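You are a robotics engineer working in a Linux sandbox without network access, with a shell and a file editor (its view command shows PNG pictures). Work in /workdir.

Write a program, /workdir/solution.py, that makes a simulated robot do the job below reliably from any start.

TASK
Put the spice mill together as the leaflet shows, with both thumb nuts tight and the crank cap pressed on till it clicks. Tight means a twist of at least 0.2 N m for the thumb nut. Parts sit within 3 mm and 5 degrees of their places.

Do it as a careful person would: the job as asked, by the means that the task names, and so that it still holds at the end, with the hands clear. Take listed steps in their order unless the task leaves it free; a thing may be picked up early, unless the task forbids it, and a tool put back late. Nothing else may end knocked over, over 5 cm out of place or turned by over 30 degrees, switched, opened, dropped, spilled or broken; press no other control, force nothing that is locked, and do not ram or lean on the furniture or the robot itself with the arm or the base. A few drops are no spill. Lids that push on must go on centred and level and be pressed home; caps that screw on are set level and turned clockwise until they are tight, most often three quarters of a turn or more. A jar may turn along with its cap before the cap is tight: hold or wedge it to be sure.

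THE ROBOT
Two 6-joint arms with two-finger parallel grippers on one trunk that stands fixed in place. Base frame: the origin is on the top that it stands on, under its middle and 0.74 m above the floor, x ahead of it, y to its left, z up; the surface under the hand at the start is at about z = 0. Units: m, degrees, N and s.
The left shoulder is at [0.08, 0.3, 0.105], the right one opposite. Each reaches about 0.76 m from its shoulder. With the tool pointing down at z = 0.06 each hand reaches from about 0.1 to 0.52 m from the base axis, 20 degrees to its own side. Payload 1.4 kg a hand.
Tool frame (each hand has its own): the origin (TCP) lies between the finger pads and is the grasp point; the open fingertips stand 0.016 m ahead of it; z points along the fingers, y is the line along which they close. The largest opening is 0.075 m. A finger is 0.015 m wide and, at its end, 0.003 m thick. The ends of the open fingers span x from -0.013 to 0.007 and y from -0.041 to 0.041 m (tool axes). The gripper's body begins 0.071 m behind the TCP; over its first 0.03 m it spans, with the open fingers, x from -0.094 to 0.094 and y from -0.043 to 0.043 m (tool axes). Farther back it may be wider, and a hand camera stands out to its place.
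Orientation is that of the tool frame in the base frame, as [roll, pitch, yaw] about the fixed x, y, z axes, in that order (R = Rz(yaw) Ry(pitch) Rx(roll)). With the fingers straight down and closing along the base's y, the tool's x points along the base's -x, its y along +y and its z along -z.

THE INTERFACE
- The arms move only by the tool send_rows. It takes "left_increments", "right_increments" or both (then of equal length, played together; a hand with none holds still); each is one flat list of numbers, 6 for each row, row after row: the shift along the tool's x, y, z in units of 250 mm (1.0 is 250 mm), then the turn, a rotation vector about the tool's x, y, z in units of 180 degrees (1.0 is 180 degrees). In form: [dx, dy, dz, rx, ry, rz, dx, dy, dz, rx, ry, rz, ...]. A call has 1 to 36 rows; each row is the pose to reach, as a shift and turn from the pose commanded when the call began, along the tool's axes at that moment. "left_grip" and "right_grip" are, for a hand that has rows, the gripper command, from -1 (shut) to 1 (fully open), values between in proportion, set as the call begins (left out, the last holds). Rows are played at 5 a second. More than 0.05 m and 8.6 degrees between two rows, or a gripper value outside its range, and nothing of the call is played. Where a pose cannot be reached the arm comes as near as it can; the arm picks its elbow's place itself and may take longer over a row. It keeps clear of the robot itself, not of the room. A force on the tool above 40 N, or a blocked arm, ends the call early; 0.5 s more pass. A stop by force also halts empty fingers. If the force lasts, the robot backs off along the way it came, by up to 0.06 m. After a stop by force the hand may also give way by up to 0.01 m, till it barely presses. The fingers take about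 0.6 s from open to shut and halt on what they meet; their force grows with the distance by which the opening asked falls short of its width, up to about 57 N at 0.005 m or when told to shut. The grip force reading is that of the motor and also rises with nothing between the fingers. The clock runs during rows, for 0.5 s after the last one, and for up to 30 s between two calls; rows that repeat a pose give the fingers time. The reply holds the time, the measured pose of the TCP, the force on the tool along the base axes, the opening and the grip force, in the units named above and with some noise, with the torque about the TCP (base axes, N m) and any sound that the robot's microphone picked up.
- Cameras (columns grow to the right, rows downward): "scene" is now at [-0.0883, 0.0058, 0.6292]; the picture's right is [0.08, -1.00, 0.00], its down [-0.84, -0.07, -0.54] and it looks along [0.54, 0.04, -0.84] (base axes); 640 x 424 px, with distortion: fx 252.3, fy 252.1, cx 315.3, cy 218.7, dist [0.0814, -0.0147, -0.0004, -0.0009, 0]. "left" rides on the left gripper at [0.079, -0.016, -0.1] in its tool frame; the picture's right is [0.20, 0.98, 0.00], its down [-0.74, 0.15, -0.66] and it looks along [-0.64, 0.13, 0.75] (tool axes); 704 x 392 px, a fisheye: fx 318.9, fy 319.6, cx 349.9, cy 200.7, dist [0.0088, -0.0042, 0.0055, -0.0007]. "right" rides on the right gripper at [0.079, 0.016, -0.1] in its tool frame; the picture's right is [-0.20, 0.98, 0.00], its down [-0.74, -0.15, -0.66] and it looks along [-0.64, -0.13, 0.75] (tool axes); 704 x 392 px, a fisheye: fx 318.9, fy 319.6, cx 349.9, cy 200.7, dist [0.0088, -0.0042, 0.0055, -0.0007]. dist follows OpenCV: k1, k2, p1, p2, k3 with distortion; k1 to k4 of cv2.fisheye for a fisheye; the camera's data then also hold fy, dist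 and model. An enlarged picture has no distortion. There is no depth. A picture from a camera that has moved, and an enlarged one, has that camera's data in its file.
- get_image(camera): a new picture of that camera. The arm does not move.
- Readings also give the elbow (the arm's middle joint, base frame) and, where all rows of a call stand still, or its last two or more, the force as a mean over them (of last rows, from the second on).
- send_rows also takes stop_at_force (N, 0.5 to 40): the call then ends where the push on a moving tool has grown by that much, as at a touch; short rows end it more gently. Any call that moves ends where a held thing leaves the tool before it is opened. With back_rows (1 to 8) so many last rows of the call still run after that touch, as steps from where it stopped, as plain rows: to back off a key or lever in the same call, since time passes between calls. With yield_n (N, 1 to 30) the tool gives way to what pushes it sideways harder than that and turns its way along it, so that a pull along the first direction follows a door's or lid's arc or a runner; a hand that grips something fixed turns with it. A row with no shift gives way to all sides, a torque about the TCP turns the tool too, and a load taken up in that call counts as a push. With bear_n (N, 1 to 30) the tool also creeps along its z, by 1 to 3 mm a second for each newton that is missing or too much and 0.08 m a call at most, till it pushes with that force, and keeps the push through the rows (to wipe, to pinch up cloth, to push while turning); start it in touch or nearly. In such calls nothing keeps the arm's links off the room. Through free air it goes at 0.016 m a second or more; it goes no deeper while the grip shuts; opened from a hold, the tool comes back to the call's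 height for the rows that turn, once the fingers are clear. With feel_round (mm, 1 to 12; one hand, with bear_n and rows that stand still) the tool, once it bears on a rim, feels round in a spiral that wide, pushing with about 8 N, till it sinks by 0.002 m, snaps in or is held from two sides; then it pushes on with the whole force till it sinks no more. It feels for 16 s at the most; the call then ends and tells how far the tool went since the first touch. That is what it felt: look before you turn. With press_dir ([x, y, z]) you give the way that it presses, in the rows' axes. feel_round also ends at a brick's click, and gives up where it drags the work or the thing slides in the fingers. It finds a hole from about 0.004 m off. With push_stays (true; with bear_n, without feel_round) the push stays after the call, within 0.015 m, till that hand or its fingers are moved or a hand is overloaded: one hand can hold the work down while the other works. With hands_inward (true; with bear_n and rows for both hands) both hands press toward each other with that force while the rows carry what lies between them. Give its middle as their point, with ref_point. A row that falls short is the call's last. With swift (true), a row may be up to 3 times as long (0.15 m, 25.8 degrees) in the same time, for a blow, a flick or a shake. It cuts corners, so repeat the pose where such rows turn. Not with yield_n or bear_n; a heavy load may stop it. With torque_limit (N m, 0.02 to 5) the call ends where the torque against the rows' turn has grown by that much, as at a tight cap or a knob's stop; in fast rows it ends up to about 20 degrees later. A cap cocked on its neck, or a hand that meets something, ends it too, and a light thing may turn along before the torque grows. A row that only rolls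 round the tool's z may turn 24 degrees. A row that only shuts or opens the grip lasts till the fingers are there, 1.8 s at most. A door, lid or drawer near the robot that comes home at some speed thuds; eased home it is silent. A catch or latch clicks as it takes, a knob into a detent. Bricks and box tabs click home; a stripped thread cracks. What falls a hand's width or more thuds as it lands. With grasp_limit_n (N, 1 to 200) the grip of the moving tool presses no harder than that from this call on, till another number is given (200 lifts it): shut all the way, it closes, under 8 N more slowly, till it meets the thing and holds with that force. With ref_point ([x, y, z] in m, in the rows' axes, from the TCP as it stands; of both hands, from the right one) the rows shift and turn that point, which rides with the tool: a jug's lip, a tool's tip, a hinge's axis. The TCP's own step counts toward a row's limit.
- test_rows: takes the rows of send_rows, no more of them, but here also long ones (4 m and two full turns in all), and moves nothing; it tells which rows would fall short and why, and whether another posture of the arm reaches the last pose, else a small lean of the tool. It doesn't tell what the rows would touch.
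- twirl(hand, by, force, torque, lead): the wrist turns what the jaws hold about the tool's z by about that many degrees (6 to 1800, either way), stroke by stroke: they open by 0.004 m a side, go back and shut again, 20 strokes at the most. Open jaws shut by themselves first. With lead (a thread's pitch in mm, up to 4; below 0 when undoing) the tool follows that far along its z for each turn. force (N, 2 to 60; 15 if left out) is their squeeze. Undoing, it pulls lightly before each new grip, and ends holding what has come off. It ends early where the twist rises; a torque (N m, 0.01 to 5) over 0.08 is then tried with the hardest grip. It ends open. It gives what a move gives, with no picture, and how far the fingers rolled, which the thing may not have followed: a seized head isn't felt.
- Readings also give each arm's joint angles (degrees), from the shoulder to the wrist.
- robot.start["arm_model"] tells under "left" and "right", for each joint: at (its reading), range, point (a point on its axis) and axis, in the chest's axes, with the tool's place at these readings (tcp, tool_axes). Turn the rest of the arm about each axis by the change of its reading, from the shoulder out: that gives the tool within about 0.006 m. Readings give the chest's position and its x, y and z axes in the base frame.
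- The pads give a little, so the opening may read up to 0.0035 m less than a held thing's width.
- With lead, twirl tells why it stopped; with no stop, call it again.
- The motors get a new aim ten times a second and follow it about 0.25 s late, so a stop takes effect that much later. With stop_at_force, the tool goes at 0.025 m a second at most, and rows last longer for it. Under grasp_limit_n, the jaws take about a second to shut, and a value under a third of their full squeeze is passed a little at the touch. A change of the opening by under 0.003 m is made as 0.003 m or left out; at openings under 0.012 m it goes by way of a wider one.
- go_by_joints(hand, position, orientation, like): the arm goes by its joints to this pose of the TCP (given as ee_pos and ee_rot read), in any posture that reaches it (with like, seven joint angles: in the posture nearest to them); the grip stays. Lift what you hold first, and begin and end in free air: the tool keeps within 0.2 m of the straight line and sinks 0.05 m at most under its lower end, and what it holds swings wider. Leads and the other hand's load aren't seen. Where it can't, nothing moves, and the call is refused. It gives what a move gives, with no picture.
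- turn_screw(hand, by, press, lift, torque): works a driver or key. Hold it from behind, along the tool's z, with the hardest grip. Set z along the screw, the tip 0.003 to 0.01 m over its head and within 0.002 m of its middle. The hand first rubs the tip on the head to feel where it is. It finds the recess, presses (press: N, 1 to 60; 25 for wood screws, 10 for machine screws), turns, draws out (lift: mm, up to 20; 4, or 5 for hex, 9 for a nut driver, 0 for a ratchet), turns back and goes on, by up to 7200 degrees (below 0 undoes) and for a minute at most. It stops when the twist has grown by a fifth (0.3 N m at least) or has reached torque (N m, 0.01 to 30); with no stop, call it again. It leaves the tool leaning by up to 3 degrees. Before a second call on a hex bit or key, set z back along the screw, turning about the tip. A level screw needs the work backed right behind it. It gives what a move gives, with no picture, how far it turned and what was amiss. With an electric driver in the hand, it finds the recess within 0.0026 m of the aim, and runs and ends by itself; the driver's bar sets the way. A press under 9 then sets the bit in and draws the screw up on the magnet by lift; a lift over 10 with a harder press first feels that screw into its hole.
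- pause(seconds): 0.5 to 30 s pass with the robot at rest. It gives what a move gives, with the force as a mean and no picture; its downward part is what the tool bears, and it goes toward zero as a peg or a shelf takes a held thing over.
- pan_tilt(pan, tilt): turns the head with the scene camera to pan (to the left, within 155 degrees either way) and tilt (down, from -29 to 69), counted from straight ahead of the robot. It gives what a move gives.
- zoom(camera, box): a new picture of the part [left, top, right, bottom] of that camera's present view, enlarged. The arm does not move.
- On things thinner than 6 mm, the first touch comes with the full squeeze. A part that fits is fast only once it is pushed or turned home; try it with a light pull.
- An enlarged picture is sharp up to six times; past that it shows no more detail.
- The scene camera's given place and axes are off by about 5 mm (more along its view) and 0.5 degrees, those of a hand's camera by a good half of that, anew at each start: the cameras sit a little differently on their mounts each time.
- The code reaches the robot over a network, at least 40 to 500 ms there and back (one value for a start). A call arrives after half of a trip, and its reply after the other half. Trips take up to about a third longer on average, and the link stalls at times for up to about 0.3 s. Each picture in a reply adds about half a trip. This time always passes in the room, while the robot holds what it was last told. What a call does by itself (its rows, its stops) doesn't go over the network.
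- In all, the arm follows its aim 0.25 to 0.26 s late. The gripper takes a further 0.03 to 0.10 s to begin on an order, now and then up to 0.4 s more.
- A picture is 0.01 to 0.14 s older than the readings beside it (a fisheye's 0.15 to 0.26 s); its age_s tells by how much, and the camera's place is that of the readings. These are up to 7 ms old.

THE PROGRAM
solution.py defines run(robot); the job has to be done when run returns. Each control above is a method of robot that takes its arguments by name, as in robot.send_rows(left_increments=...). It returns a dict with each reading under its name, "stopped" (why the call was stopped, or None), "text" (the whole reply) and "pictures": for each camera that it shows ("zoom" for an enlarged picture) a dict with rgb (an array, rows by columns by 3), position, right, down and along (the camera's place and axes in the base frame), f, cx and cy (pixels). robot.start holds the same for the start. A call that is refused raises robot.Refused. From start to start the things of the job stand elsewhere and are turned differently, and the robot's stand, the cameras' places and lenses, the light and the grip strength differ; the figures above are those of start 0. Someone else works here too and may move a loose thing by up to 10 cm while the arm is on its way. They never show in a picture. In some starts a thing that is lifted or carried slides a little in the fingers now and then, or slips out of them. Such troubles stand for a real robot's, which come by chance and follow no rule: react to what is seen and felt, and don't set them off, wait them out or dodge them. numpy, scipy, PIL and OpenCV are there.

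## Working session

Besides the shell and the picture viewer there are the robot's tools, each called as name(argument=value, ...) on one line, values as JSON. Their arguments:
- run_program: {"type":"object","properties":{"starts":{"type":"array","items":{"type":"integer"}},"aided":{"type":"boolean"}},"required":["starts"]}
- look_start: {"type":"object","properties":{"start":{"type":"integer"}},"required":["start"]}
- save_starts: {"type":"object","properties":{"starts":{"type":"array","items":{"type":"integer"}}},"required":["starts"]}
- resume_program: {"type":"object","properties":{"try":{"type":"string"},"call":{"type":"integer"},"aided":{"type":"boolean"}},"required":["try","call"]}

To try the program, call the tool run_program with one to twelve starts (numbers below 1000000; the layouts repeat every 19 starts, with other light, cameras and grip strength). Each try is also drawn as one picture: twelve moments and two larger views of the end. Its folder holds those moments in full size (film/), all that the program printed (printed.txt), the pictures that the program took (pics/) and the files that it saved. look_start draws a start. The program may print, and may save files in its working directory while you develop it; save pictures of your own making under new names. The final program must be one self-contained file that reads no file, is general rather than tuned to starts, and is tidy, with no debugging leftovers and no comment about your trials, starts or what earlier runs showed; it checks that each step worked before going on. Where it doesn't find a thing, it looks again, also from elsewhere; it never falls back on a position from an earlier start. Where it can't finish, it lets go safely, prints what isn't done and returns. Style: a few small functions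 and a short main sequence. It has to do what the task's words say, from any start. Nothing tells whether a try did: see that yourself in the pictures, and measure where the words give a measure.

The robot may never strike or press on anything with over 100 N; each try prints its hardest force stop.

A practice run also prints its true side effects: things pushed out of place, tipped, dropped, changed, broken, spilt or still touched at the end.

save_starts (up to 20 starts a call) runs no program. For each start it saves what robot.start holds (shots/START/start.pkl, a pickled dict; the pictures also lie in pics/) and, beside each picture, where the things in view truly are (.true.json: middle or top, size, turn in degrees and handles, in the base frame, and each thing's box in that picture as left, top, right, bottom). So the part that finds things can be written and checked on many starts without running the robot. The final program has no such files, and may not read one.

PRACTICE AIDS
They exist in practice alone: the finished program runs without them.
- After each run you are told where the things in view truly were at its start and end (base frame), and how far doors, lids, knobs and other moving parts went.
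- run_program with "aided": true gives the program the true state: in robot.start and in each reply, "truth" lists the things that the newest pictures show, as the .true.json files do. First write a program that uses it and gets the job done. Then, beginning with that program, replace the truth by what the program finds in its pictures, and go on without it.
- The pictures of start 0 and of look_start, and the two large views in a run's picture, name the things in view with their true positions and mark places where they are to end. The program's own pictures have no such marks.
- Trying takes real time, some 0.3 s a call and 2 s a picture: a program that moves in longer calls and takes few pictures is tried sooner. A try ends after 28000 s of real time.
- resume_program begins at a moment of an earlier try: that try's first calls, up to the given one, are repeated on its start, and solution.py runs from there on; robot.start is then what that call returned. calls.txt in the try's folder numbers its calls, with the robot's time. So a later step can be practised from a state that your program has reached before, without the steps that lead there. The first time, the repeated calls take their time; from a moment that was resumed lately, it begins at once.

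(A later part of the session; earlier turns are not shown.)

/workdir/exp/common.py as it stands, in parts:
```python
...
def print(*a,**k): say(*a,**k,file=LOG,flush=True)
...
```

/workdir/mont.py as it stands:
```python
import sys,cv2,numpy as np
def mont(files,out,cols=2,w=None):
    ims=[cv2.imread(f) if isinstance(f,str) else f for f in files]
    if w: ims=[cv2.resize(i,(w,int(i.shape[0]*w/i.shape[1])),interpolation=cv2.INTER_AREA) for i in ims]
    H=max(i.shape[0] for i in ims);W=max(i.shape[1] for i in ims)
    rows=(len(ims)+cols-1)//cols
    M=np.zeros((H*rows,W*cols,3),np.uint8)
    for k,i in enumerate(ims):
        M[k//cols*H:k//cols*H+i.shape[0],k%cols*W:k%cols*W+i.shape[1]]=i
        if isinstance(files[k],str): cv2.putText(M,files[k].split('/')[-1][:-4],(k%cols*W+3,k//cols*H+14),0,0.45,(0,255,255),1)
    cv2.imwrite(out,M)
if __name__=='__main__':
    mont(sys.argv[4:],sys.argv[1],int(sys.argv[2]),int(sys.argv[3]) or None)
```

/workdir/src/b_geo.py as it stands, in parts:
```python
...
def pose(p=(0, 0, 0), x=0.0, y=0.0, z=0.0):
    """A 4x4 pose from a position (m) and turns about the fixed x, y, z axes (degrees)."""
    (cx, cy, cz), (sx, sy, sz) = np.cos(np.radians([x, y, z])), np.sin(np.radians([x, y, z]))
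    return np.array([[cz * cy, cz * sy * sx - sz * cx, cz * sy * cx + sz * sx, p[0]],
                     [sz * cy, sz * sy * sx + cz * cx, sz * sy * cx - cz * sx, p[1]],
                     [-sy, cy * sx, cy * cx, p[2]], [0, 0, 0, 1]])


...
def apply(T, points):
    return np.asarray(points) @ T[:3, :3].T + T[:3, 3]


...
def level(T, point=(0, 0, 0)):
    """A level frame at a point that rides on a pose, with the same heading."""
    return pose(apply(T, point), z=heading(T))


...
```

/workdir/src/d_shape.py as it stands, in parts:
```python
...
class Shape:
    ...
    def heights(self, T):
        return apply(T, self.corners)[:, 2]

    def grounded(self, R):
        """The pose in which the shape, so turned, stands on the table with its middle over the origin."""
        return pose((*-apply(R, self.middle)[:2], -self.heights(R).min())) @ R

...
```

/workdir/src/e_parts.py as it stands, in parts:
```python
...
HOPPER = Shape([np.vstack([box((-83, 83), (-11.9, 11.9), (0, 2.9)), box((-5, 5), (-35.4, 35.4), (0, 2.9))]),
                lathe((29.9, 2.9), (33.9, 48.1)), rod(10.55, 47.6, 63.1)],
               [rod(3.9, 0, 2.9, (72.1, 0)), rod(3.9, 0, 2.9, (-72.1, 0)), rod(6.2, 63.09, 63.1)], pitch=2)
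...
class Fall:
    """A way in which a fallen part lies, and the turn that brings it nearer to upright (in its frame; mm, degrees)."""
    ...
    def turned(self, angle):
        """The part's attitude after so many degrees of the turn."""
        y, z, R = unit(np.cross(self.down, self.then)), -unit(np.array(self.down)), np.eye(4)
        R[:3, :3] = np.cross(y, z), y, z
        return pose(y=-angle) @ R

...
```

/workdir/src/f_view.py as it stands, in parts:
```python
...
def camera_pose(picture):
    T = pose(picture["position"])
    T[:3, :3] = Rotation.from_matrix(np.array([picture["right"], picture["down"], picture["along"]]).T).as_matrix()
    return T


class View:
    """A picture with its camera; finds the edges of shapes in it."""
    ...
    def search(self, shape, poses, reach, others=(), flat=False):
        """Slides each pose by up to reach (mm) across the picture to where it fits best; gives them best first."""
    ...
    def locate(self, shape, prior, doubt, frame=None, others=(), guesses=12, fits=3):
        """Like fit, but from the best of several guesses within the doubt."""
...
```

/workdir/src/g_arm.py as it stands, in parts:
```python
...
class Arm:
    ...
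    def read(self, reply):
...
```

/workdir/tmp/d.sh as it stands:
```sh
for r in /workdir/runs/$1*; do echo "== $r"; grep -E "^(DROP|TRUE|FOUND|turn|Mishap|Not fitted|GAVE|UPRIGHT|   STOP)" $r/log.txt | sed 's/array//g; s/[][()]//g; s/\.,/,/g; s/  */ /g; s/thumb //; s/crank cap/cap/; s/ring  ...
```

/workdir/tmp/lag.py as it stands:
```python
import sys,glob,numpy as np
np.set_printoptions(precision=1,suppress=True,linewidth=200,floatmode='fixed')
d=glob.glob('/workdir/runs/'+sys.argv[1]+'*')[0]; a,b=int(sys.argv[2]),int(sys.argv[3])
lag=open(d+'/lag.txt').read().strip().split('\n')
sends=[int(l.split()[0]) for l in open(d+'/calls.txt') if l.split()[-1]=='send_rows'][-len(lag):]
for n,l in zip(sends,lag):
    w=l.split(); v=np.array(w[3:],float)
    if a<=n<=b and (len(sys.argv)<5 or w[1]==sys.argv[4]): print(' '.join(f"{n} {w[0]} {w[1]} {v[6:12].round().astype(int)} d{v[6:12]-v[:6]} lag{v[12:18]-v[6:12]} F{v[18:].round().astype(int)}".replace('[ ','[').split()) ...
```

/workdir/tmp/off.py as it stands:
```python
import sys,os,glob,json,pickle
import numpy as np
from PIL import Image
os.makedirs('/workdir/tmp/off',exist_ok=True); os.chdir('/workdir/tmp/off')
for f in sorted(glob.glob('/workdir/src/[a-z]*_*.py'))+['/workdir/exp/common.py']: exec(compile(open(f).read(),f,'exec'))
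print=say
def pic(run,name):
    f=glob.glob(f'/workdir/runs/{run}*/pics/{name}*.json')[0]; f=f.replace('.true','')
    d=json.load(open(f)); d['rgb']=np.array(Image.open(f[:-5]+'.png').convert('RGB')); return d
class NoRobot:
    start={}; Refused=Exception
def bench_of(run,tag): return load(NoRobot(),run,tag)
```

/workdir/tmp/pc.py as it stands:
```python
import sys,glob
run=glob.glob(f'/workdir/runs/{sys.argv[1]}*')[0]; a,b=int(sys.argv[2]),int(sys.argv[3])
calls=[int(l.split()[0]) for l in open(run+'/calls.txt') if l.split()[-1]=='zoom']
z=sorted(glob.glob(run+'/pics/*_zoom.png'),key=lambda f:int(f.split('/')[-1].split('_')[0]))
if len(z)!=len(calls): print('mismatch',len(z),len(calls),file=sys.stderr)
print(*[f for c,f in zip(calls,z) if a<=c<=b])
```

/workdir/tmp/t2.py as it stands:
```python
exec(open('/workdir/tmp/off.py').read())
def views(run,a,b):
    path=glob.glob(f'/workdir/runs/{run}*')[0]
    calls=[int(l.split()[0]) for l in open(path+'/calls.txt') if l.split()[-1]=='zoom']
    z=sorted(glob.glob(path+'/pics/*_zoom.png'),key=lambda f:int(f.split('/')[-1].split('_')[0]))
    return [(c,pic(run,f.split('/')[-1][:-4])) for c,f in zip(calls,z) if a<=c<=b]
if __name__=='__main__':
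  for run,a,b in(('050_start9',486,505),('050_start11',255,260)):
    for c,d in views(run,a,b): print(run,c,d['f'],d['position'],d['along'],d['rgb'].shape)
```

```bash
cd /workdir; bash tmp/d.sh 053 | cut -c1-170 | awk '/^==/{n=0} {n++; if(n<24) print}'
```

```text
== /workdir/runs/053_start10

Mishap: the cap is not where it was.
TRUE cap 103, 46, 9, -118.0, 0 | FOUND cap 108, 51, 9, 179 call 64
turn cap 0, 0, 1 5.6 right tilts 41 40 lean 179 98 0.11 0.05 0.24 -0.15
Mishap: the cap sits askew in the fingers.
TRUE cap 456, -95, 9, 0.0, 90 | FOUND cap 460, -99, 9, 90 call 96
DROP drawer call 129 lean 32 341.31 -360.93 97.27
TRUE drawer 343, -399, 20, 106.0, 0 | FOUND drawer 348, -402, 18, 1 call 134
DROP spindle call 242 lean 36 313.75 359.5 79.35
TRUE spindle 362, 335, 9, -124.0, 95 | FOUND spindle None call 310
Mishap: the spindle is not to be found.
TRUE spindle 362, 335, 9, -124.0, 95 | FOUND spindle None call 374
Mishap: the spindle is not to be found.
TRUE spindle 362, 335, 9, -124.0, 95 | FOUND spindle None call 440
Mishap: the spindle is not to be found.
TRUE spindle 362, 335, 9, -124.0, 95 | FOUND spindle None call 507
Mishap: the spindle is not to be found.
TRUE spindle 362, 335, 9, -124.0, 95 | FOUND spindle None call 564
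Mishap: the spindle is not to be found.
TRUE spindle 362, 335, 9, -124.0, 95 | FOUND spindle None call 628
Mishap: the spindle is not to be found.
TRUE spindle 362, 335, 9, -124.0, 95 | FOUND spindle None call 694
== /workdir/runs/053_start20

DROP drawer call 69 lean 47 217.93 388.5 104.43
TRUE drawer 208, 413, 20, 3.0, 0 | FOUND drawer 197, 418, 22, 0 call 74
DROP spindle call 193 lean 28 366.1 238.46 128.09
TRUE spindle 298, 261, 9, -108.0, 95 | FOUND spindle 293, 265, 8, 94 call 243
turn spindle 1, 0, 0.078 5.9 left tilts 20 20 lean 94 94 0.35 0.25 0.13 -0.05
TRUE spindle 158, -1, 9, 148.0, 94 | FOUND spindle 157, 0, 10, 95 call 303
turn spindle 1, 0, 0.078 9.1 left tilts 29 66 lean 95 0 0.13 -0.05 0.33 -0.07
DROP hopper call 363 lean 57 247.06 359.17 99.21
TRUE hopper 252, 320, 34, -169.0, 83 | FOUND hopper 242, 316, 39, 90 call 397
turn hopper -0.33, 0.94, 0.03 8.5 left tilts 24 51 lean 90 16 0.23 0.35 0.37 0.29
Mishap: the hopper is not where it was.
TRUE hopper 252, 320, 33, -169.0, 84 | FOUND hopper 237, 316, 38, 92 call 435
turn hopper 0.33, 0.94, 0.03 3.3 left tilts 25 51 lean 92 16 0.22 0.34 0.34 0.38
Mishap: the hopper is not where it was.
TRUE hopper 252, 320, 33, -169.0, 84 | FOUND hopper 242, 316, 39, 90 call 472
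turn hopper 0.33, 0.94, 0.03 9.4 right tilts 48 36 lean 90 7 0.24 0.35 0.46 -0.3 
Mishap: the hopper is not where it was.
TRUE hopper 252, 320, 33, -169.0, 84 | FOUND hopper 242, 317, 39, 90 call 511
turn hopper -0.33, 0.94, 0.03 6.2 left tilts 24 51 lean 90 16 0.23 0.35 0.4 0.2
Mishap: the hopper is not where it was.
TRUE hopper 252, 320, 33, -169.0, 84 | FOUND hopper 237, 316, 38, 92 call 552
== /workdir/runs/053_start21

DROP drawer call 75 lean 46 278.37 330.12 115.01
TRUE drawer 305, 373, 20, 53.0, 0 | FOUND drawer 311, 364, 18, 1 call 80
Mishap: the drawer is not on its seat.
DROP spindle call 218 lean 22 129.19 -91.61 102.99
TRUE spindle 202, -64, 9, -56.0, 95 | FOUND spindle 197, -74, 8, 94 call 225
turn spindle 1, 0, 0.078 5.9 left tilts 20 20 lean 94 94 0.15 -0.1 0.17 0. 
TRUE spindle 223, 37, 9, -55.0, 94 | FOUND spindle 221, 27, 7, 94 call 247
turn spindle 1, 0, 0.078 6.7 left tilts 28 66 lean 94 0 0.17 -0. 0.32 -0.13
Mishap: the right arm was stopped right hand out of reach, approached as far as the arm can.
TRUE hopper 433, -275, 34, 16.0, 83 | FOUND hopper 419, -294, 37, 90 call 328
turn hopper 0.33, 0.94, 0.03 7.7 right tilts 23 51 lean 90 16 0.43 -0.32 0.43 -0.34
Mishap: the hopper is not where it was.
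TRUE hopper 435, -274, 33, 16.0, 84 | FOUND hopper None call 379
Mishap: the hopper is not to be found.
TRUE hopper 435, -274, 33, 16.0, 84 | FOUND hopper 419, -294, 38, 90 call 393
turn hopper 0.33, 0.94, 0.03 5.8 right tilts 23 51 lean 90 16 0.43 -0.32 0.17 0.12
Mishap: the hopper is not where it was.
TRUE hopper 435, -274, 33, 16.0, 84 | FOUND hopper None call 447
Mishap: the hopper is not to be found.
TRUE hopper 435, -274, 33, 16.0, 84 | FOUND hopper None call 503
Mishap: the hopper is not to be found.
== /workdir/runs/053_start22

Mishap: the left arm was stopped left hand out of reach, approached as far as the arm can.
TRUE drawer 330, -357, 20, -168.0, 0 | FOUND drawer 345, -362, 20, 0 call 71
DROP spindle call 169 lean 60 305.6 -361.88 113.31
TRUE spindle 274, -302, 9, -162.0, 95 | FOUND spindle 280, -303, 9, 95 call 184
turn spindle 1, 0, 0.078 7.4 right tilts 29 66 lean 95 0 0.3 -0.36 0.34 -0.02
DROP hopper call 238 lean 51 217.61 211.35 109.28
TRUE hopper 191, 229, 32, 115.0, 0 | FOUND hopper 196, 227, 35, 0 call 243
== /workdir/runs/053_start24

DROP drawer call 79 lean 22 155.11 5.07 75.04
TRUE drawer 153, 2, 20, -136.0, 0 | FOUND drawer 145, 3, 16, 1 call 84
DROP spindle call 194 lean 25 129.89 2.97 104.72
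TRUE spindle 212, 36, 9, -40.0, 95 | FOUND spindle 202, 36, 9, 94 call 201
turn spindle 1, 0, 0.078 -6.3 right tilts 41 40 lean 94 94 0.17 -0.01 0.17 0.18
TRUE spindle 235, 210, 9, -65.0, 94 | FOUND spindle 220, 213, 7, 94 call 228
turn spindle 1, 0, 0.078 6.7 left tilts 28 66 lean 94 0 0.17 0.19 0.31 0.04
Mishap: the hopper is not where it was.
TRUE hopper 505, -116, 32, 165.0, 0 | FOUND hopper 500, -106, 31, 1 call 280
DROP hopper call 294 lean 52 455.98 -214.01 80.73
TRUE hopper 517, -190, 32, 62.0, 0 | FOUND hopper 514, -180, 31, 0 call 299
Mishap: the right arm was stopped right hand out of reach, approached as far as the arm can.
== /workdir/runs/053_start7

DROP drawer call 60 lean 35 219.69 390.66 101.32
TRUE drawer 270, 296, 17, -68.0, 176 | FOUND drawer 276, 297, 19, 176 call 65
turn drawer 0.07, 0, 1 8.0 left tilts 20 20 lean 176 176 0.31 0.31 0.19 -0.09
TRUE drawer 148, -87, 17, -91.0, 176 | FOUND drawer 155, -90, 17, 176 call 86
turn drawer 0.07, 0, 1 10.0 right tilts 19 67 lean 176 90 0.19 -0.09 0.25 0.31
TRUE drawer 237, 327, 57, 1.0, 90 | FOUND drawer 243, 328, 58, 90 call 106
turn drawer 1, 0, 0 0.0 left tilts 0 0 lean 90 90 0.24 0.31 0.18 0.06
TRUE drawer 153, 64, 57, 90.0, 90 | FOUND drawer 160, 63, 56, 90 call 126
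turn drawer 1, 0, 0 5.4 right tilts 30 52 lean 90 8 0.18 0.06 0.18 -0.12
TRUE drawer 157, -90, 20, 30.0, 0 | FOUND drawer 165, -92, 19, 0 call 145
DROP spindle call 260 lean 52 157.89 -87.42 73. 
TRUE spindle 174, -108, 9, -120.0, 95 | FOUND spindle 182, -111, 9, 94 call 267
turn spindle 1, 0, 0.078 8.4 right tilts 27 66 lean 94 0 0.13 -0.08 0.37 0.18
DROP hopper call 318 lean 43 159.64 -85.35 161.37
TRUE hopper 153, -83, 32, -59.0, 0 | FOUND hopper 159, -85, 35, 0 call 323
```

```bash
cd /workdir && sq(){ sed 's/  */ /g; s/\[ /[/g; s/ \]/]/g' | cut -c1-${1:-170}; }; grep -B14 -A3 "^Mishap: the right arm" runs/053_start21/log.txt | sq 220; echo; grep -B8 -A3 "^Mishap: the left arm" runs/053_start22/log.txt | sq 220; echo;  grep -B12 -A2 "^Mishap: the right arm" runs/053_start24/log.txt | sq 220; echo; grep -B8 "^Mishap: the drawer is not on" runs/053_start21/log.txt | sq
```

```text
 check block shown 1.00 share 0.87
 check hopper shown 1.00 share 0.80
 check thumb nut shown 1.00 share 0.68
 check thumb nut shown 1.00 share 0.67
 check crank shown 1.00 share 0.83
 check crank cap shown 0.99 share 0.98
plan hopper 3.9 right21 24 -90
 spot hopper 0.86 [-5.03 -8.13 -0.8 -0.62 0.92 0.] #83
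 far [-2.51 -4.77 1.36 -1. 0.43 0.09]
 spot hopper 0.85 [0.11 0.35 0.21 -0.06 -0.05 -0.12] #84
 near [-0.62 1.53 -0.58 -0.51 -0.27 0.21]
 at [1.11 1.07 -0.25 0.03 -0.25 0.19] [-0.1 0.3 2.2]
 hold hopper 20.2 49.9N 0.86 [2.1 0. -0.95 -0.09 -0.23 -0.21] [11.37 -0.03 33.54] #85
 NOTE 312 send_rows right hand out of reach, approached as far as the arm can: row 1 (row 1: the arm can't take that pose from this posture; short by 0.0 m and 3.0 degrees) {'right hand out of reach, approached as far as
Mishap: the right arm was stopped (right hand out of reach, approached as far as the arm can).
TRUE hopper (array([433., -275., 34.]), 16.0, 83)
 check block shown 1.00 share 0.87
 check thumb nut shown 1.00 share 0.68

plan drawer 9.5 left28 0 -90
 spot drawer 0.77 [-0.34 0.51 -1.98 0.56 0.81 -1.24] #26
 far [0.22 -3.73 0.95 -0.51 0.54 -1.15]
 spot drawer 0.71 [1.15 -0.9 0.74 -0.39 -0.2 0.13] #27
 near [-0.13 0.28 2.81 -0.33 -0.57 0.24]
 at [0.26 0.65 0.81 -0.13 -0.12 0.25] [1. -0.5 1.8]
 hold drawer 27.2 52.0N 0.72 [0.81 -0.42 -0.32 0.13 -0.25 0.29] [-0.6 42.95 9.41] #28
 NOTE 63 send_rows left hand out of reach, approached as far as the arm can: row 1 (row 1: the arm can't take that pose from this posture; short by 0.0 m and 3.0 degrees) {'left hand out of reach, approached as far as th
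Mishap: the left arm was stopped (left hand out of reach, approached as far as the arm can).
route margin -1.8989181518554688
TRUE drawer (array([330., -357., 20.]), -168.0, 0)
 check block shown 0.95 share 0.80

 ribs 0.85 [-0.83 -0.42 5.27] 25.1 ribs 0.87 [-0.38 0.53 5.28] 25.1 turned -7.3 0.91
 ribs 0.87 [-1.57 -0.43 4.05] 24.8 ribs 0.86 [-0.73 0.51 4.77] 24.8 turned 7.5 0.93
 ribs 0.86 [-2.04 -0.66 3.67] 25.4 ribs 0.89 [-0.59 0.49 4.43] 25.4 turned 7.4 0.92
 ribs 0.87 [-2.05 -0.9 3.58] 24.8 ribs 0.89 [-0.75 0.47 4.12] 24.8 turned 7.1 0.89
 ribs 0.88 [-1.88 -0.9 2.52] 25.1 ribs 0.89 [-0.67 0.6 3.46] 25.1 turned -7.4 0.83
 ribs 0.87 [-1.53 -1.13 3.54] 25.4 ribs 0.87 [0.15 -0.2 3.] 25.4 turned 7.1 0.82
 ribs 0.87 [-1.6 -1.46 2.83] 25.1 ribs 0.83 [1.14 -1.26 2.4] 25.1 turned 6.5 0.69
 ribs 0.90 [-1.76 -0.75 2.59] 24.5 ribs 0.87 [0.9 -1.22 2.21] 24.5 turned -7.4 0.72
 ribs 0.85 [-1.49 -1.12 2.48] 24.8 ribs 0.85 [1.16 -1.4 1.78] 24.8 turned 7.4 0.53
 ribs 0.87 [-1.6 -1.12 1.69] 25.1 ribs 0.84 [0.71 -0.92 1.42] 25.1 turned -5.9 0.38
 ribs 0.77 [1.58 -1.89 1.08] 0.0Mishap: the thumb nut is not in the fingers.
 NOTE 563 send_rows right hand out of reach, approached as far as the arm can: row 9 (row 9: joint 4 at its end (1 is at the shoulder); short by 0.024 m and 4.0 degrees) {'right hand out of reach, approached as far as th
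Mishap: the right arm was stopped (right hand out of reach, approached as far as the arm can).
 check block shown 1.00 share 0.90
 check thumb nut shown 1.00 share 0.74

 poke -40 [-40.44 -0.71 1.4 -0.43 0.01 -0.13] [-1.5 5.6 -1.7]
 poke -20 [-21.03 -0.85 3.09 -0.28 0.05 0.16] [-4. 7. -1.6]
 poke 0 [-5.29 -1.51 2.63 -0.22 0.06 -0.44] [-3.9 6.6 -1.]
 poke [-3.58 -2.74 2.98 -0.62 -0.11 -0.22] [-8.8 0.1 0.6]
 sight 0.65 [0.74 -1.51 -0.15 0.13 1.06 -0.05] #44
 spot drawer 0.89 [-0.7 2.9 -0.73 -0.98 0.12 -0.25] #45
 confirm drawer True [-0.7 2.9 -0.73 -0.98 0.12 -0.25]
 BIAS seat drawer 0.89 along 0.08 of 137 [-0.79 3.11 -1.05] in tool [86.37 23.66 27.45]
Mishap: the drawer is not on its seat.
```

```bash
cd /workdir && sq(){ sed 's/  */ /g; s/\[ /[/g; s/ \]/]/g' | cut -c1-${1:-170}; }; grep -A32 "^Mishap: the crank cap is not where" runs/053_start10/log.txt | grep -v check| sq; awk '/^TRUE spindle/{n++} n==1' runs/053_start10/log.txt | grep -v "^  check" | sq | head -14;  awk '/^TRUE spindle/{n++} n==1' runs/053_start20/log.txt | grep -v "^  check" | sq | head -12
```

```text
Mishap: the crank cap is not where it was.
TRUE crank cap (array([103., 46., 9.]), -118.0, 0)
 crank cap [-0. -0. -1.] share 0.90 evidence 45 heading 2
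 crank cap [1. -0. -0.] share 0.61 evidence 17 heading -0
 crank cap [-0. -0. 1.] share 0.89 evidence 60 heading -179
 crank cap [0.01 -0. 1.] share 0.89 shown 0.90 filled 0.65 of patch 1.00
 patch [0.11 0.05] 66 crank cap #26
 crank cap [-0. -0. -1.] share 0.86 evidence 41 heading 2
 crank cap [1. -0. -0.] share 0.45 evidence 0 heading 17
 crank cap [-0. -0. 1.] share 0.91 evidence 59 heading -178
 inspect crank cap 0.91 #27
FOUND crank cap (array([108., 51., 9.]), 179) call 64
turn crank cap (0, 0, 1) 5.6 right tilts 41 40 lean 179 98 [0.11 0.05] [0.24 -0.15]
 spot crank cap 0.51 [1.94 -2.09 -5.27 0.88 0.33 -0.74] #28
 far [3.83 0.62 -3.9 1.42 0.36 -0.76]
 spot crank cap 0.41 [-0.79 0.11 1.41 -0.02 0.1 -0.04] #29
 near [-0.18 3.05 3.01 0.75 0.03 0.11]
 at [-2.68 0.71 -4.58 0.19 -0.33 0.58] [1.8 -5.2 9.1]
 hold crank cap 16.5 56.9N 0.68 [-9.98 0.07 4.35 -2.3 8.18 -7.35] [-5.78 0.26 19.77] #30
Mishap: the crank cap sits askew in the fingers.
 hold crank cap 16.5 56.8N 0.66 [0.3 -2.16 3.36 -0.78 -5.47 4.48] [-7.35 -2.16 22.49] #31
TRUE crank cap (array([456., -95., 9.]), 0.0, 90)
TRUE spindle (array([362., 335., 9.]), -124.0, 95)
 spindle [1. -0. 0.08] share 0.33 evidence -18 heading -134
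 patch [0.23 0.19] 921 block #69
 spindle 0.1051278979055824
 spindle [1. -0. 0.08] share 0.60 evidence 62 heading 147
 spindle [1. -0. 0.08] share 0.60 shown 1.00 filled 0.28 of patch 0.66
 patch [0.34 0.35] 151 None #70
 spindle [1. -0. 0.08] share 0.48 evidence 12 heading 144
 patch [0.35 0.37] 47 None #71
 spindle [1. -0. 0.08] share 0.26 evidence -85 heading -31
 patch [0.01 -0.52] 33 None #72
 spindle [1. -0. 0.08] share 0.45 evidence -1 heading 82
 patch [0.09 0.59] 19 None #73
 spindle 0.0
TRUE spindle (array([298., 261., 9.]), -108.0, 95)
 patch [0.05 -0.57] 1409 None #55
 spindle [1. -0. 0.08] share 0.35 evidence -44 heading 57
 patch [0.26 0.18] 954 block #56
 spindle 0.1198508615152962
 spindle [1. -0. 0.08] share 0.67 evidence 95 heading -16
 spindle [1. -0. 0.08] share 0.67 shown 1.00 filled 0.19 of patch 0.41
 patch [0.31 0.26] 130 None #57
 spindle 0.0
 patch [0.45 0.03] 103 None #58
 patch [0.57 -0.21] 64 None #59
 patch [0.37 0.02] 33 None #60
```

```bash
cd /workdir && rm -f tmp/a.png; python3 mont.py tmp/a.png 3 540 runs/053_start10/d026* runs/053_start10/d027* runs/053_start10/d070* runs/053_start20/d057* $(python3 tmp/pc.py 053_start20 364 400 | tr ' ' '\n' | (head -1; tail -1) | head -1) $(python3 tmp/pc.py 053_start20 397 400 | tr ' ' '\n' | tail -1) $(python3 tmp/pc.py 053_start21 320 331 | tr ' ' '\n' | tail -3); python3 tmp/lag.py 053_start21 308 314 | cut -c1-200; python3 tmp/lag.py 053_start22 59 65 | cut -c1-200
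```

```text
308 grip -1 [-31 4 113 47 107 56] d[-0.1 0.1 0.0 0.0 -0.1 0.0] lag[-0.1 -0.0 -0.1 -0.3 -1.2 0.4] F[0 1 0]
309 follow -1 [-30 3 109 53 107 56] d[0.1 -0.5 -4.5 5.8 0.2 0.0] lag[-0.2 -1.8 -1.5 1.1 -0.2 -0.0] F[2 1 -4]
311 travel -1 [22 20 89 72 120 -78] d[ 52.2 16.5 -19.7 18.7 12.7 -134.0] lag[0.2 1.1 -1.5 1.4 2.6 -0.8] F[-4 -3 -4]
312 grip -1 [22 20 89 72 119 -78] d[0.0 0.0 0.0 -0.2 -0.4 0.0] lag[-0.0 -0.1 -0.0 0.0 0.0 0.0] F[0 0 0]
313 follow -1 [24 22 78 82 119 -75] d[ 2.4 1.8 -10.9 10.6 -0.1 3.3] lag[1.0 0.1 1.7 -0.4 -0.5 1.3] F[-4 -4 -3]
59 grip 1 [42 6 120 56 90 -53] d[0.1 0.1 0.0 0.0 0.0 0.1] lag[-0.1 0.7 1.0 -1.3 0.0 0.3] F[0 0 4]
60 follow 1 [42 4 116 62 90 -54] d[-0.2 -1.9 -4.3 6.3 0.0 -0.2] lag[0.1 -1.7 -1.1 1.0 0.0 0.2] F[-1 0 -4]
62 travel 1 [71 43 70 18 92 -68] d[29.6 38.4 -45.9 -44.2 2.1 -14.3] lag[0.1 0.9 -1.1 -2.6 1.2 -1.2] F[-3 7 0]
63 grip 1 [71 43 70 18 92 -68] d[-0.1 -0.1 0.0 0.1 -0.2 0.0] lag[0.0 0.0 -0.0 0.0 0.0 -0.1] F[-1 0 0]
64 follow 1 [71 38 72 20 92 -68] d[-0.1 -4.7 2.0 2.1 0.0 -0.1] lag[0.3 -4.5 6.5 -1.3 0.3 0.3] F[1 -7 0]
65 travel 1 [10 -25 74 62 93 2] d[-60.9 -63.1 1.3 42.0 0.8 70.4] lag[-5.3 -2.0 2.6 0.9 -3.5 -0.8] F[0 -1 0]
```

View /workdir/tmp/a.png

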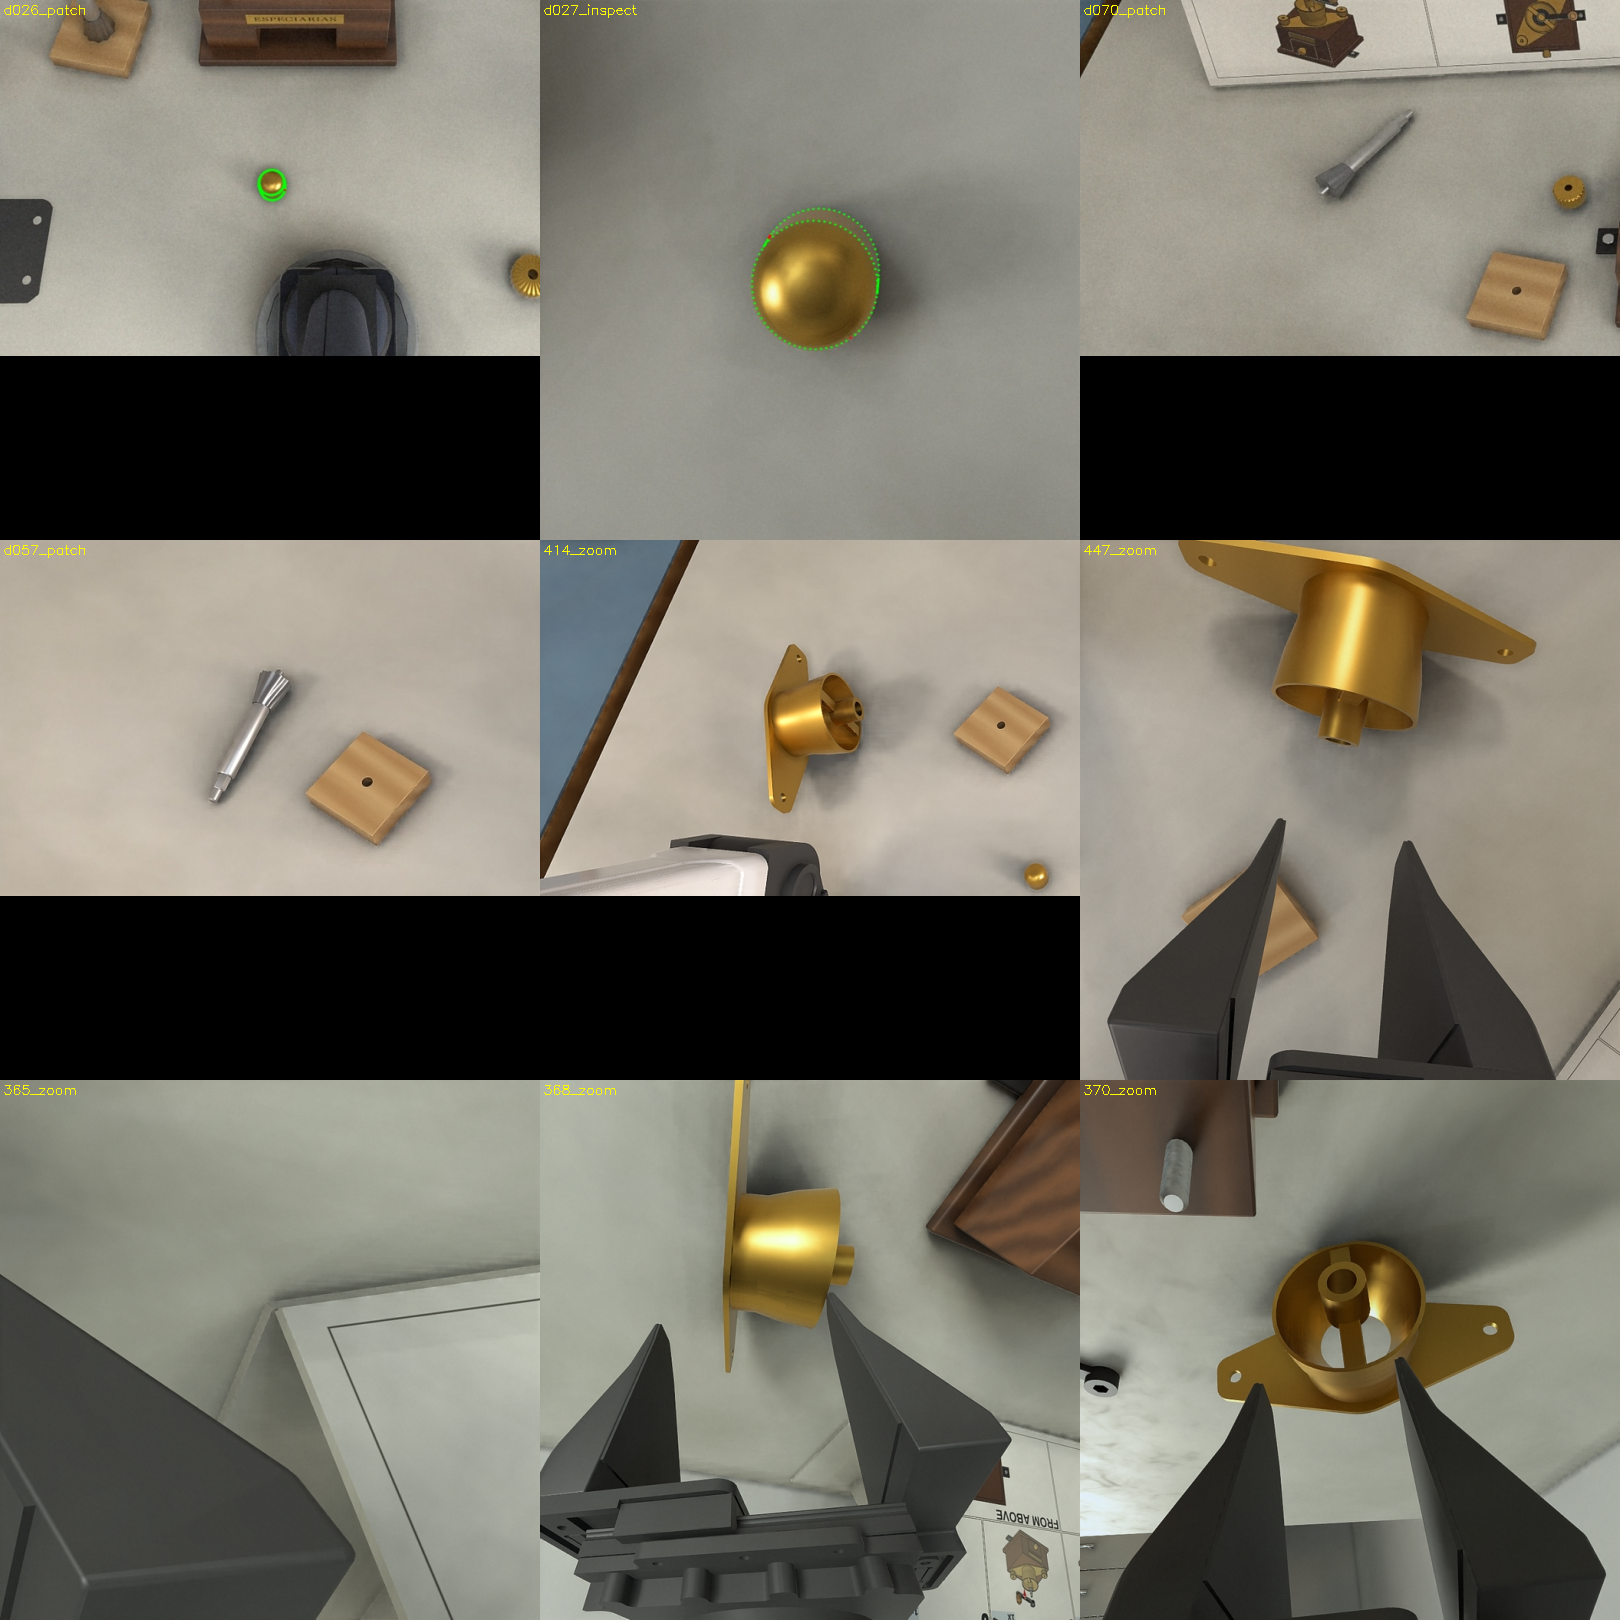

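```bash
cd /workdir && python3 tmp/lag.py 053_start24 554 566 | cut -c1-200; rm -f tmp/a.png; python3 mont.py tmp/a.png 4 400 $(grep -h -B0 "inspect crank cap" -H runs/052*/log.txt | sed 's/log.txt.*#\([0-9]*\)/ \1/' | awk '{printf "%sd%03d_inspect.jpg\n",$1,$2}' | head -12); cat > tmp/r3.py <<'E'
exec(open('/workdir/tmp/t2.py').read().split("if __name__")[0])
for run,name,p in (('053_start20','414_zoom',(.245,.32)),('053_start20','447_zoom',(.245,.32)),('053_start21','368_zoom',(.43,-.28)),('053_start21','370_zoom',(.43,-.28))):
    d=pic(run,name); v=View(d,camera_pose(d))
    R=Fall((0,1,-.11),(0,0,-1),(0,0,0),1).turned(0)
    poses=[pose((*p,0),z=a)@HOPPER.grounded(R) for a in range(0,360,6)]
    best=max((v.locate(HOPPER,T,(8,8,8,5,5,5),level(T,HOPPER.middle),guesses=40) for T in v.search(HOPPER,poses,50,flat=True)[:4]),key=lambda r:r[1])
    T,s=best; print(name,s,apply(T,HOPPER.middle)*1000,-T[2,:3],HOPPER.heights(T).min()*1000)
E
python3 tmp/r3.py
```

```text
554 settle -1 [42 39 59 79 85 -42] d[-0.5 4.9 -5.4 3.3 5.0 19.4] lag[ 2.9 -2.6 6.0 1.1 2.9 -26.2] F[-6 -4 -1]
555 settle -1 [42 39 54 79 85 -28] d[-0.1 0.0 -4.1 0.0 -0.5 14.2] lag[ 3.2 -3.0 4.7 2.9 -1.9 -25.7] F[-2 -2 -1]
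556 settle -1 [42 39 53 79 87 -17] d[-0.2 0.3 -1.2 -0.3 2.5 10.7] lag[ 3.3 -3.1 6.3 0.8 -0.8 -25.7] F[-5 -5 -2]
557 grip -1 [42 39 53 77 87 -17] d[0.4 0.2 -0.1 -2.1 0.0 0.6] lag[ 2.9 -3.2 6.4 2.9 -0.8 -26.3] F[-4 -4 -1]
559 relax -1 [39 40 53 76 92 8] d[-3.2 0.1 -0.2 -0.8 4.9 25.0] lag[ 3.2 -0.9 0.7 1.3 -3.0 -24.8] F[-4 -3 -3]
560 grip -1 [39 39 53 75 92 9] d[0.0 -0.1 0.0 -0.4 0.0 0.4] lag[ 3.2 -0.8 0.7 1.7 -3.0 -25.2] F[0 1 0]
561 follow -1 [37 39 49 82 97 35] d[-2.7 -0.6 -4.0 6.9 4.6 26.6] lag[ 3.2 1.6 -6.0 3.5 -2.7 -26.0] F[-2 -1 -3]
563 travel -1 [45 -16 72 86 137 50] d[ 8.3 -55.0 23.3 4.0 40.2 14.6] lag[-0.1 0.1 -0.2 0.1 0.0 0.1] F[1 -2 -3]
564 follow -1 [56 -13 62 87 148 64] d[11.2 3.4 -10.8 0.5 10.7 14.0] lag[-0.4 2.2 -2.5 0.7 -0.9 0.1] F[2 -2 -5]
566 travel -1 [ 2 -28 75 60 89 2] d[-54.2 -14.8 13.7 -27.2 -58.4 -61.8] lag[0.6 0.6 1.1 -1.3 -1.0 -0.9] F[1 2 3]
414_zoom 0.8513786053322228 [246.94 325.47  39.72] [-0.03  0.99 -0.11] 0.8411252227029931
447_zoom 0.8890246848764594 [256.39 312.68  27.63] [ 0.03  0.99 -0.13] -11.84234576867426
368_zoom 0.8002982141972176 [ 432.68 -268.81   31.7 ] [-0.03  0.99 -0.17] -8.61276917967958
370_zoom 0.7473130760753477 [ 435.27 -259.16   26.55] [-0.04  0.98 -0.19] -14.361063253065014[ WARN:0@0.012] global loadsave.cpp:275 findDecoder imread_('--d000_inspect.jpg'): can't open/read file: check file path/integrity
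[ WARN:0@0.015] global loadsave.cpp:275 findDecoder imread_('--d000_inspect.jpg'): can't open/read file: check file path/integrity
[ WARN:0@0.017] global loadsave.cpp:275 findDecoder imread_('--d000_inspect.jpg'): can't open/read file: check file path/integrity
[ WARN:0@0.019] global loadsave.cpp:275 findDecoder imread_('--d000_inspect.jpg'): can't open/read file: check file path/integrity
[ WARN:0@0.021] global loadsave.cpp:275 findDecoder imread_('--d000_inspect.jpg'): can't open/read file: check file path/integrity
[ WARN:0@0.023] global loadsave.cpp:275 findDecoder imread_('--d000_inspect.jpg'): can't open/read file: check file path/integrity
Traceback (most recent call last):
  File "/workdir/mont.py", line 13, in <module>
    mont(sys.argv[4:],sys.argv[1],int(sys.argv[2]),int(sys.argv[3]) or None)
    ~~~~^^^^^^^^^^^^^^^^^^^^^^^^^^^^^^^^^^^^^^^^^^^^^^^^^^^^^^^^^^^^^^^^^^^^
  File "/workdir/mont.py", line 4, in mont
    if w: ims=[cv2.resize(i,(w,int(i.shape[0]*w/i.shape[1])),interpolation=cv2.INTER_AREA) for i in ims]
                                   ^^^^^^^
AttributeError: 'NoneType' object has no attribute 'shape'
```

View /workdir/tmp/a.png

```text
The path /workdir/tmp/a.png does not exist. Please provide a valid path.
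```

```bash
cd /workdir && python3 tmp/lag.py 053_start24 536 555 | cut -c1-200; grep -E "NOTE (54|55)|STOP" runs/053_start24/log.txt | cut -c1-300; sed -n '545,556p' runs/053_start24/calls.txt; rm -f tmp/a.png; python3 mont.py tmp/a.png 4 400 $(grep "inspect crank cap" -H runs/052*/log.txt | sed 's/log.txt.*#\([0-9]*\)/ \1/' | awk '{printf "%sd%03d_inspect.jpg\n",$1,$2}' | head -12)
```

```text
537 follow -1 [43 34 65 75 84 -54] d[-0.2 0.1 0.0 -1.6 1.5 8.3] lag[-0.5 0.9 -0.3 -0.5 4.8 0.7] F[-2 0 -1]
539 follow -1 [39 34 65 80 98 85] d[-4.1 -0.2 0.2 4.6 14.4 139.0] lag[-1.3 -1.6 1.5 2.5 5.3 1.2] F[3 7 2]
540 relax -1 [39 34 65 80 98 85] d[0.1 0.1 0.1 -0.2 -0.1 0.2] lag[-0.4 -0.0 0.5 1.0 2.5 -0.1] F[-2 2 0]
541 grip -1 [39 34 65 80 100 85] d[0.0 0.0 0.0 0.4 1.8 0.0] lag[-0.4 -0.0 0.5 0.6 0.7 -0.1] F[0 1 1]
542 follow -1 [43 34 64 76 81 -63] d[ 3.5 0.3 -0.9 -4.0 -19.1 -148.1] lag[ 1.4 -2.5 2.8 7.2 -0.0 -28.1] F[19 23 10]
543 settle -1 [43 34 64 76 81 -61] d[0.0 0.0 0.1 -0.3 0.6 1.6] lag[1.9 0.0 0.5 4.6 6.5 -8.2] F[8 6 2]
544 settle -1 [43 34 64 76 82 -61] d[0.2 0.1 0.0 0.0 0.4 0.2] lag[2.0 0.0 0.5 4.6 6.7 -7.5] F[9 5 2]
545 settle -1 [43 34 64 76 82 -61] d[0.0 -0.1 0.0 0.0 0.0 0.1] lag[2.5 0.0 0.7 4.6 7.2 -7.5] F[9 4 4]
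546 grip -1 [43 34 64 77 82 -62] d[0.5 0.0 0.0 1.4 0.3 -0.8] lag[2.0 0.0 0.7 3.2 6.9 -6.7] F[7 3 1]
548 follow -1 [43 34 64 76 83 -54] d[-0.3 0.1 0.1 -1.6 1.4 8.1] lag[-0.4 0.7 -0.1 -0.6 5.5 0.9] F[0 3 2]
550 follow -1 [39 34 64 80 98 85] d[-3.9 -0.2 0.2 4.7 15.0 138.9] lag[-1.5 -1.8 1.7 2.1 5.5 1.0] F[2 7 1]
551 relax -1 [39 34 64 80 98 86] d[0.1 0.1 0.0 -0.1 -0.1 0.3] lag[-0.2 0.0 0.5 0.8 2.7 -0.1] F[-4 -2 1]
552 grip -1 [39 34 64 81 100 86] d[0.0 0.0 0.0 0.6 1.8 0.0] lag[-0.2 0.0 0.5 0.2 0.9 -0.1] F[-2 -2 -2]
553 follow -1 [43 34 64 76 80 -62] d[ 3.6 -0.2 -0.4 -5.1 -19.6 -147.4] lag[ 1.6 -2.2 2.8 7.4 0.1 -29.1] F[17 24 8]
554 settle -1 [42 39 59 79 85 -42] d[-0.5 4.9 -5.4 3.3 5.0 19.4] lag[ 2.9 -2.6 6.0 1.1 2.9 -26.2] F[-6 -4 -1]
555 settle -1 [42 39 54 79 85 -28] d[-0.1 0.0 -4.1 0.0 -0.5 14.2] lag[ 3.2 -3.0 4.7 2.9 -1.9 -25.7] F[-2 -2 -1]
545 1031.5 s send_rows
546 1032.9 s send_rows
547 1033.2 s zoom
548 1035.7 s send_rows
549 1036.0 s zoom
550 1040.2 s send_rows
551 1041.4 s send_rows
552 1042.8 s send_rows
553 1046.6 s send_rows
554 1049.0 s send_rows
555 1050.4 s send_rows
556 1051.9 s send_rows
```

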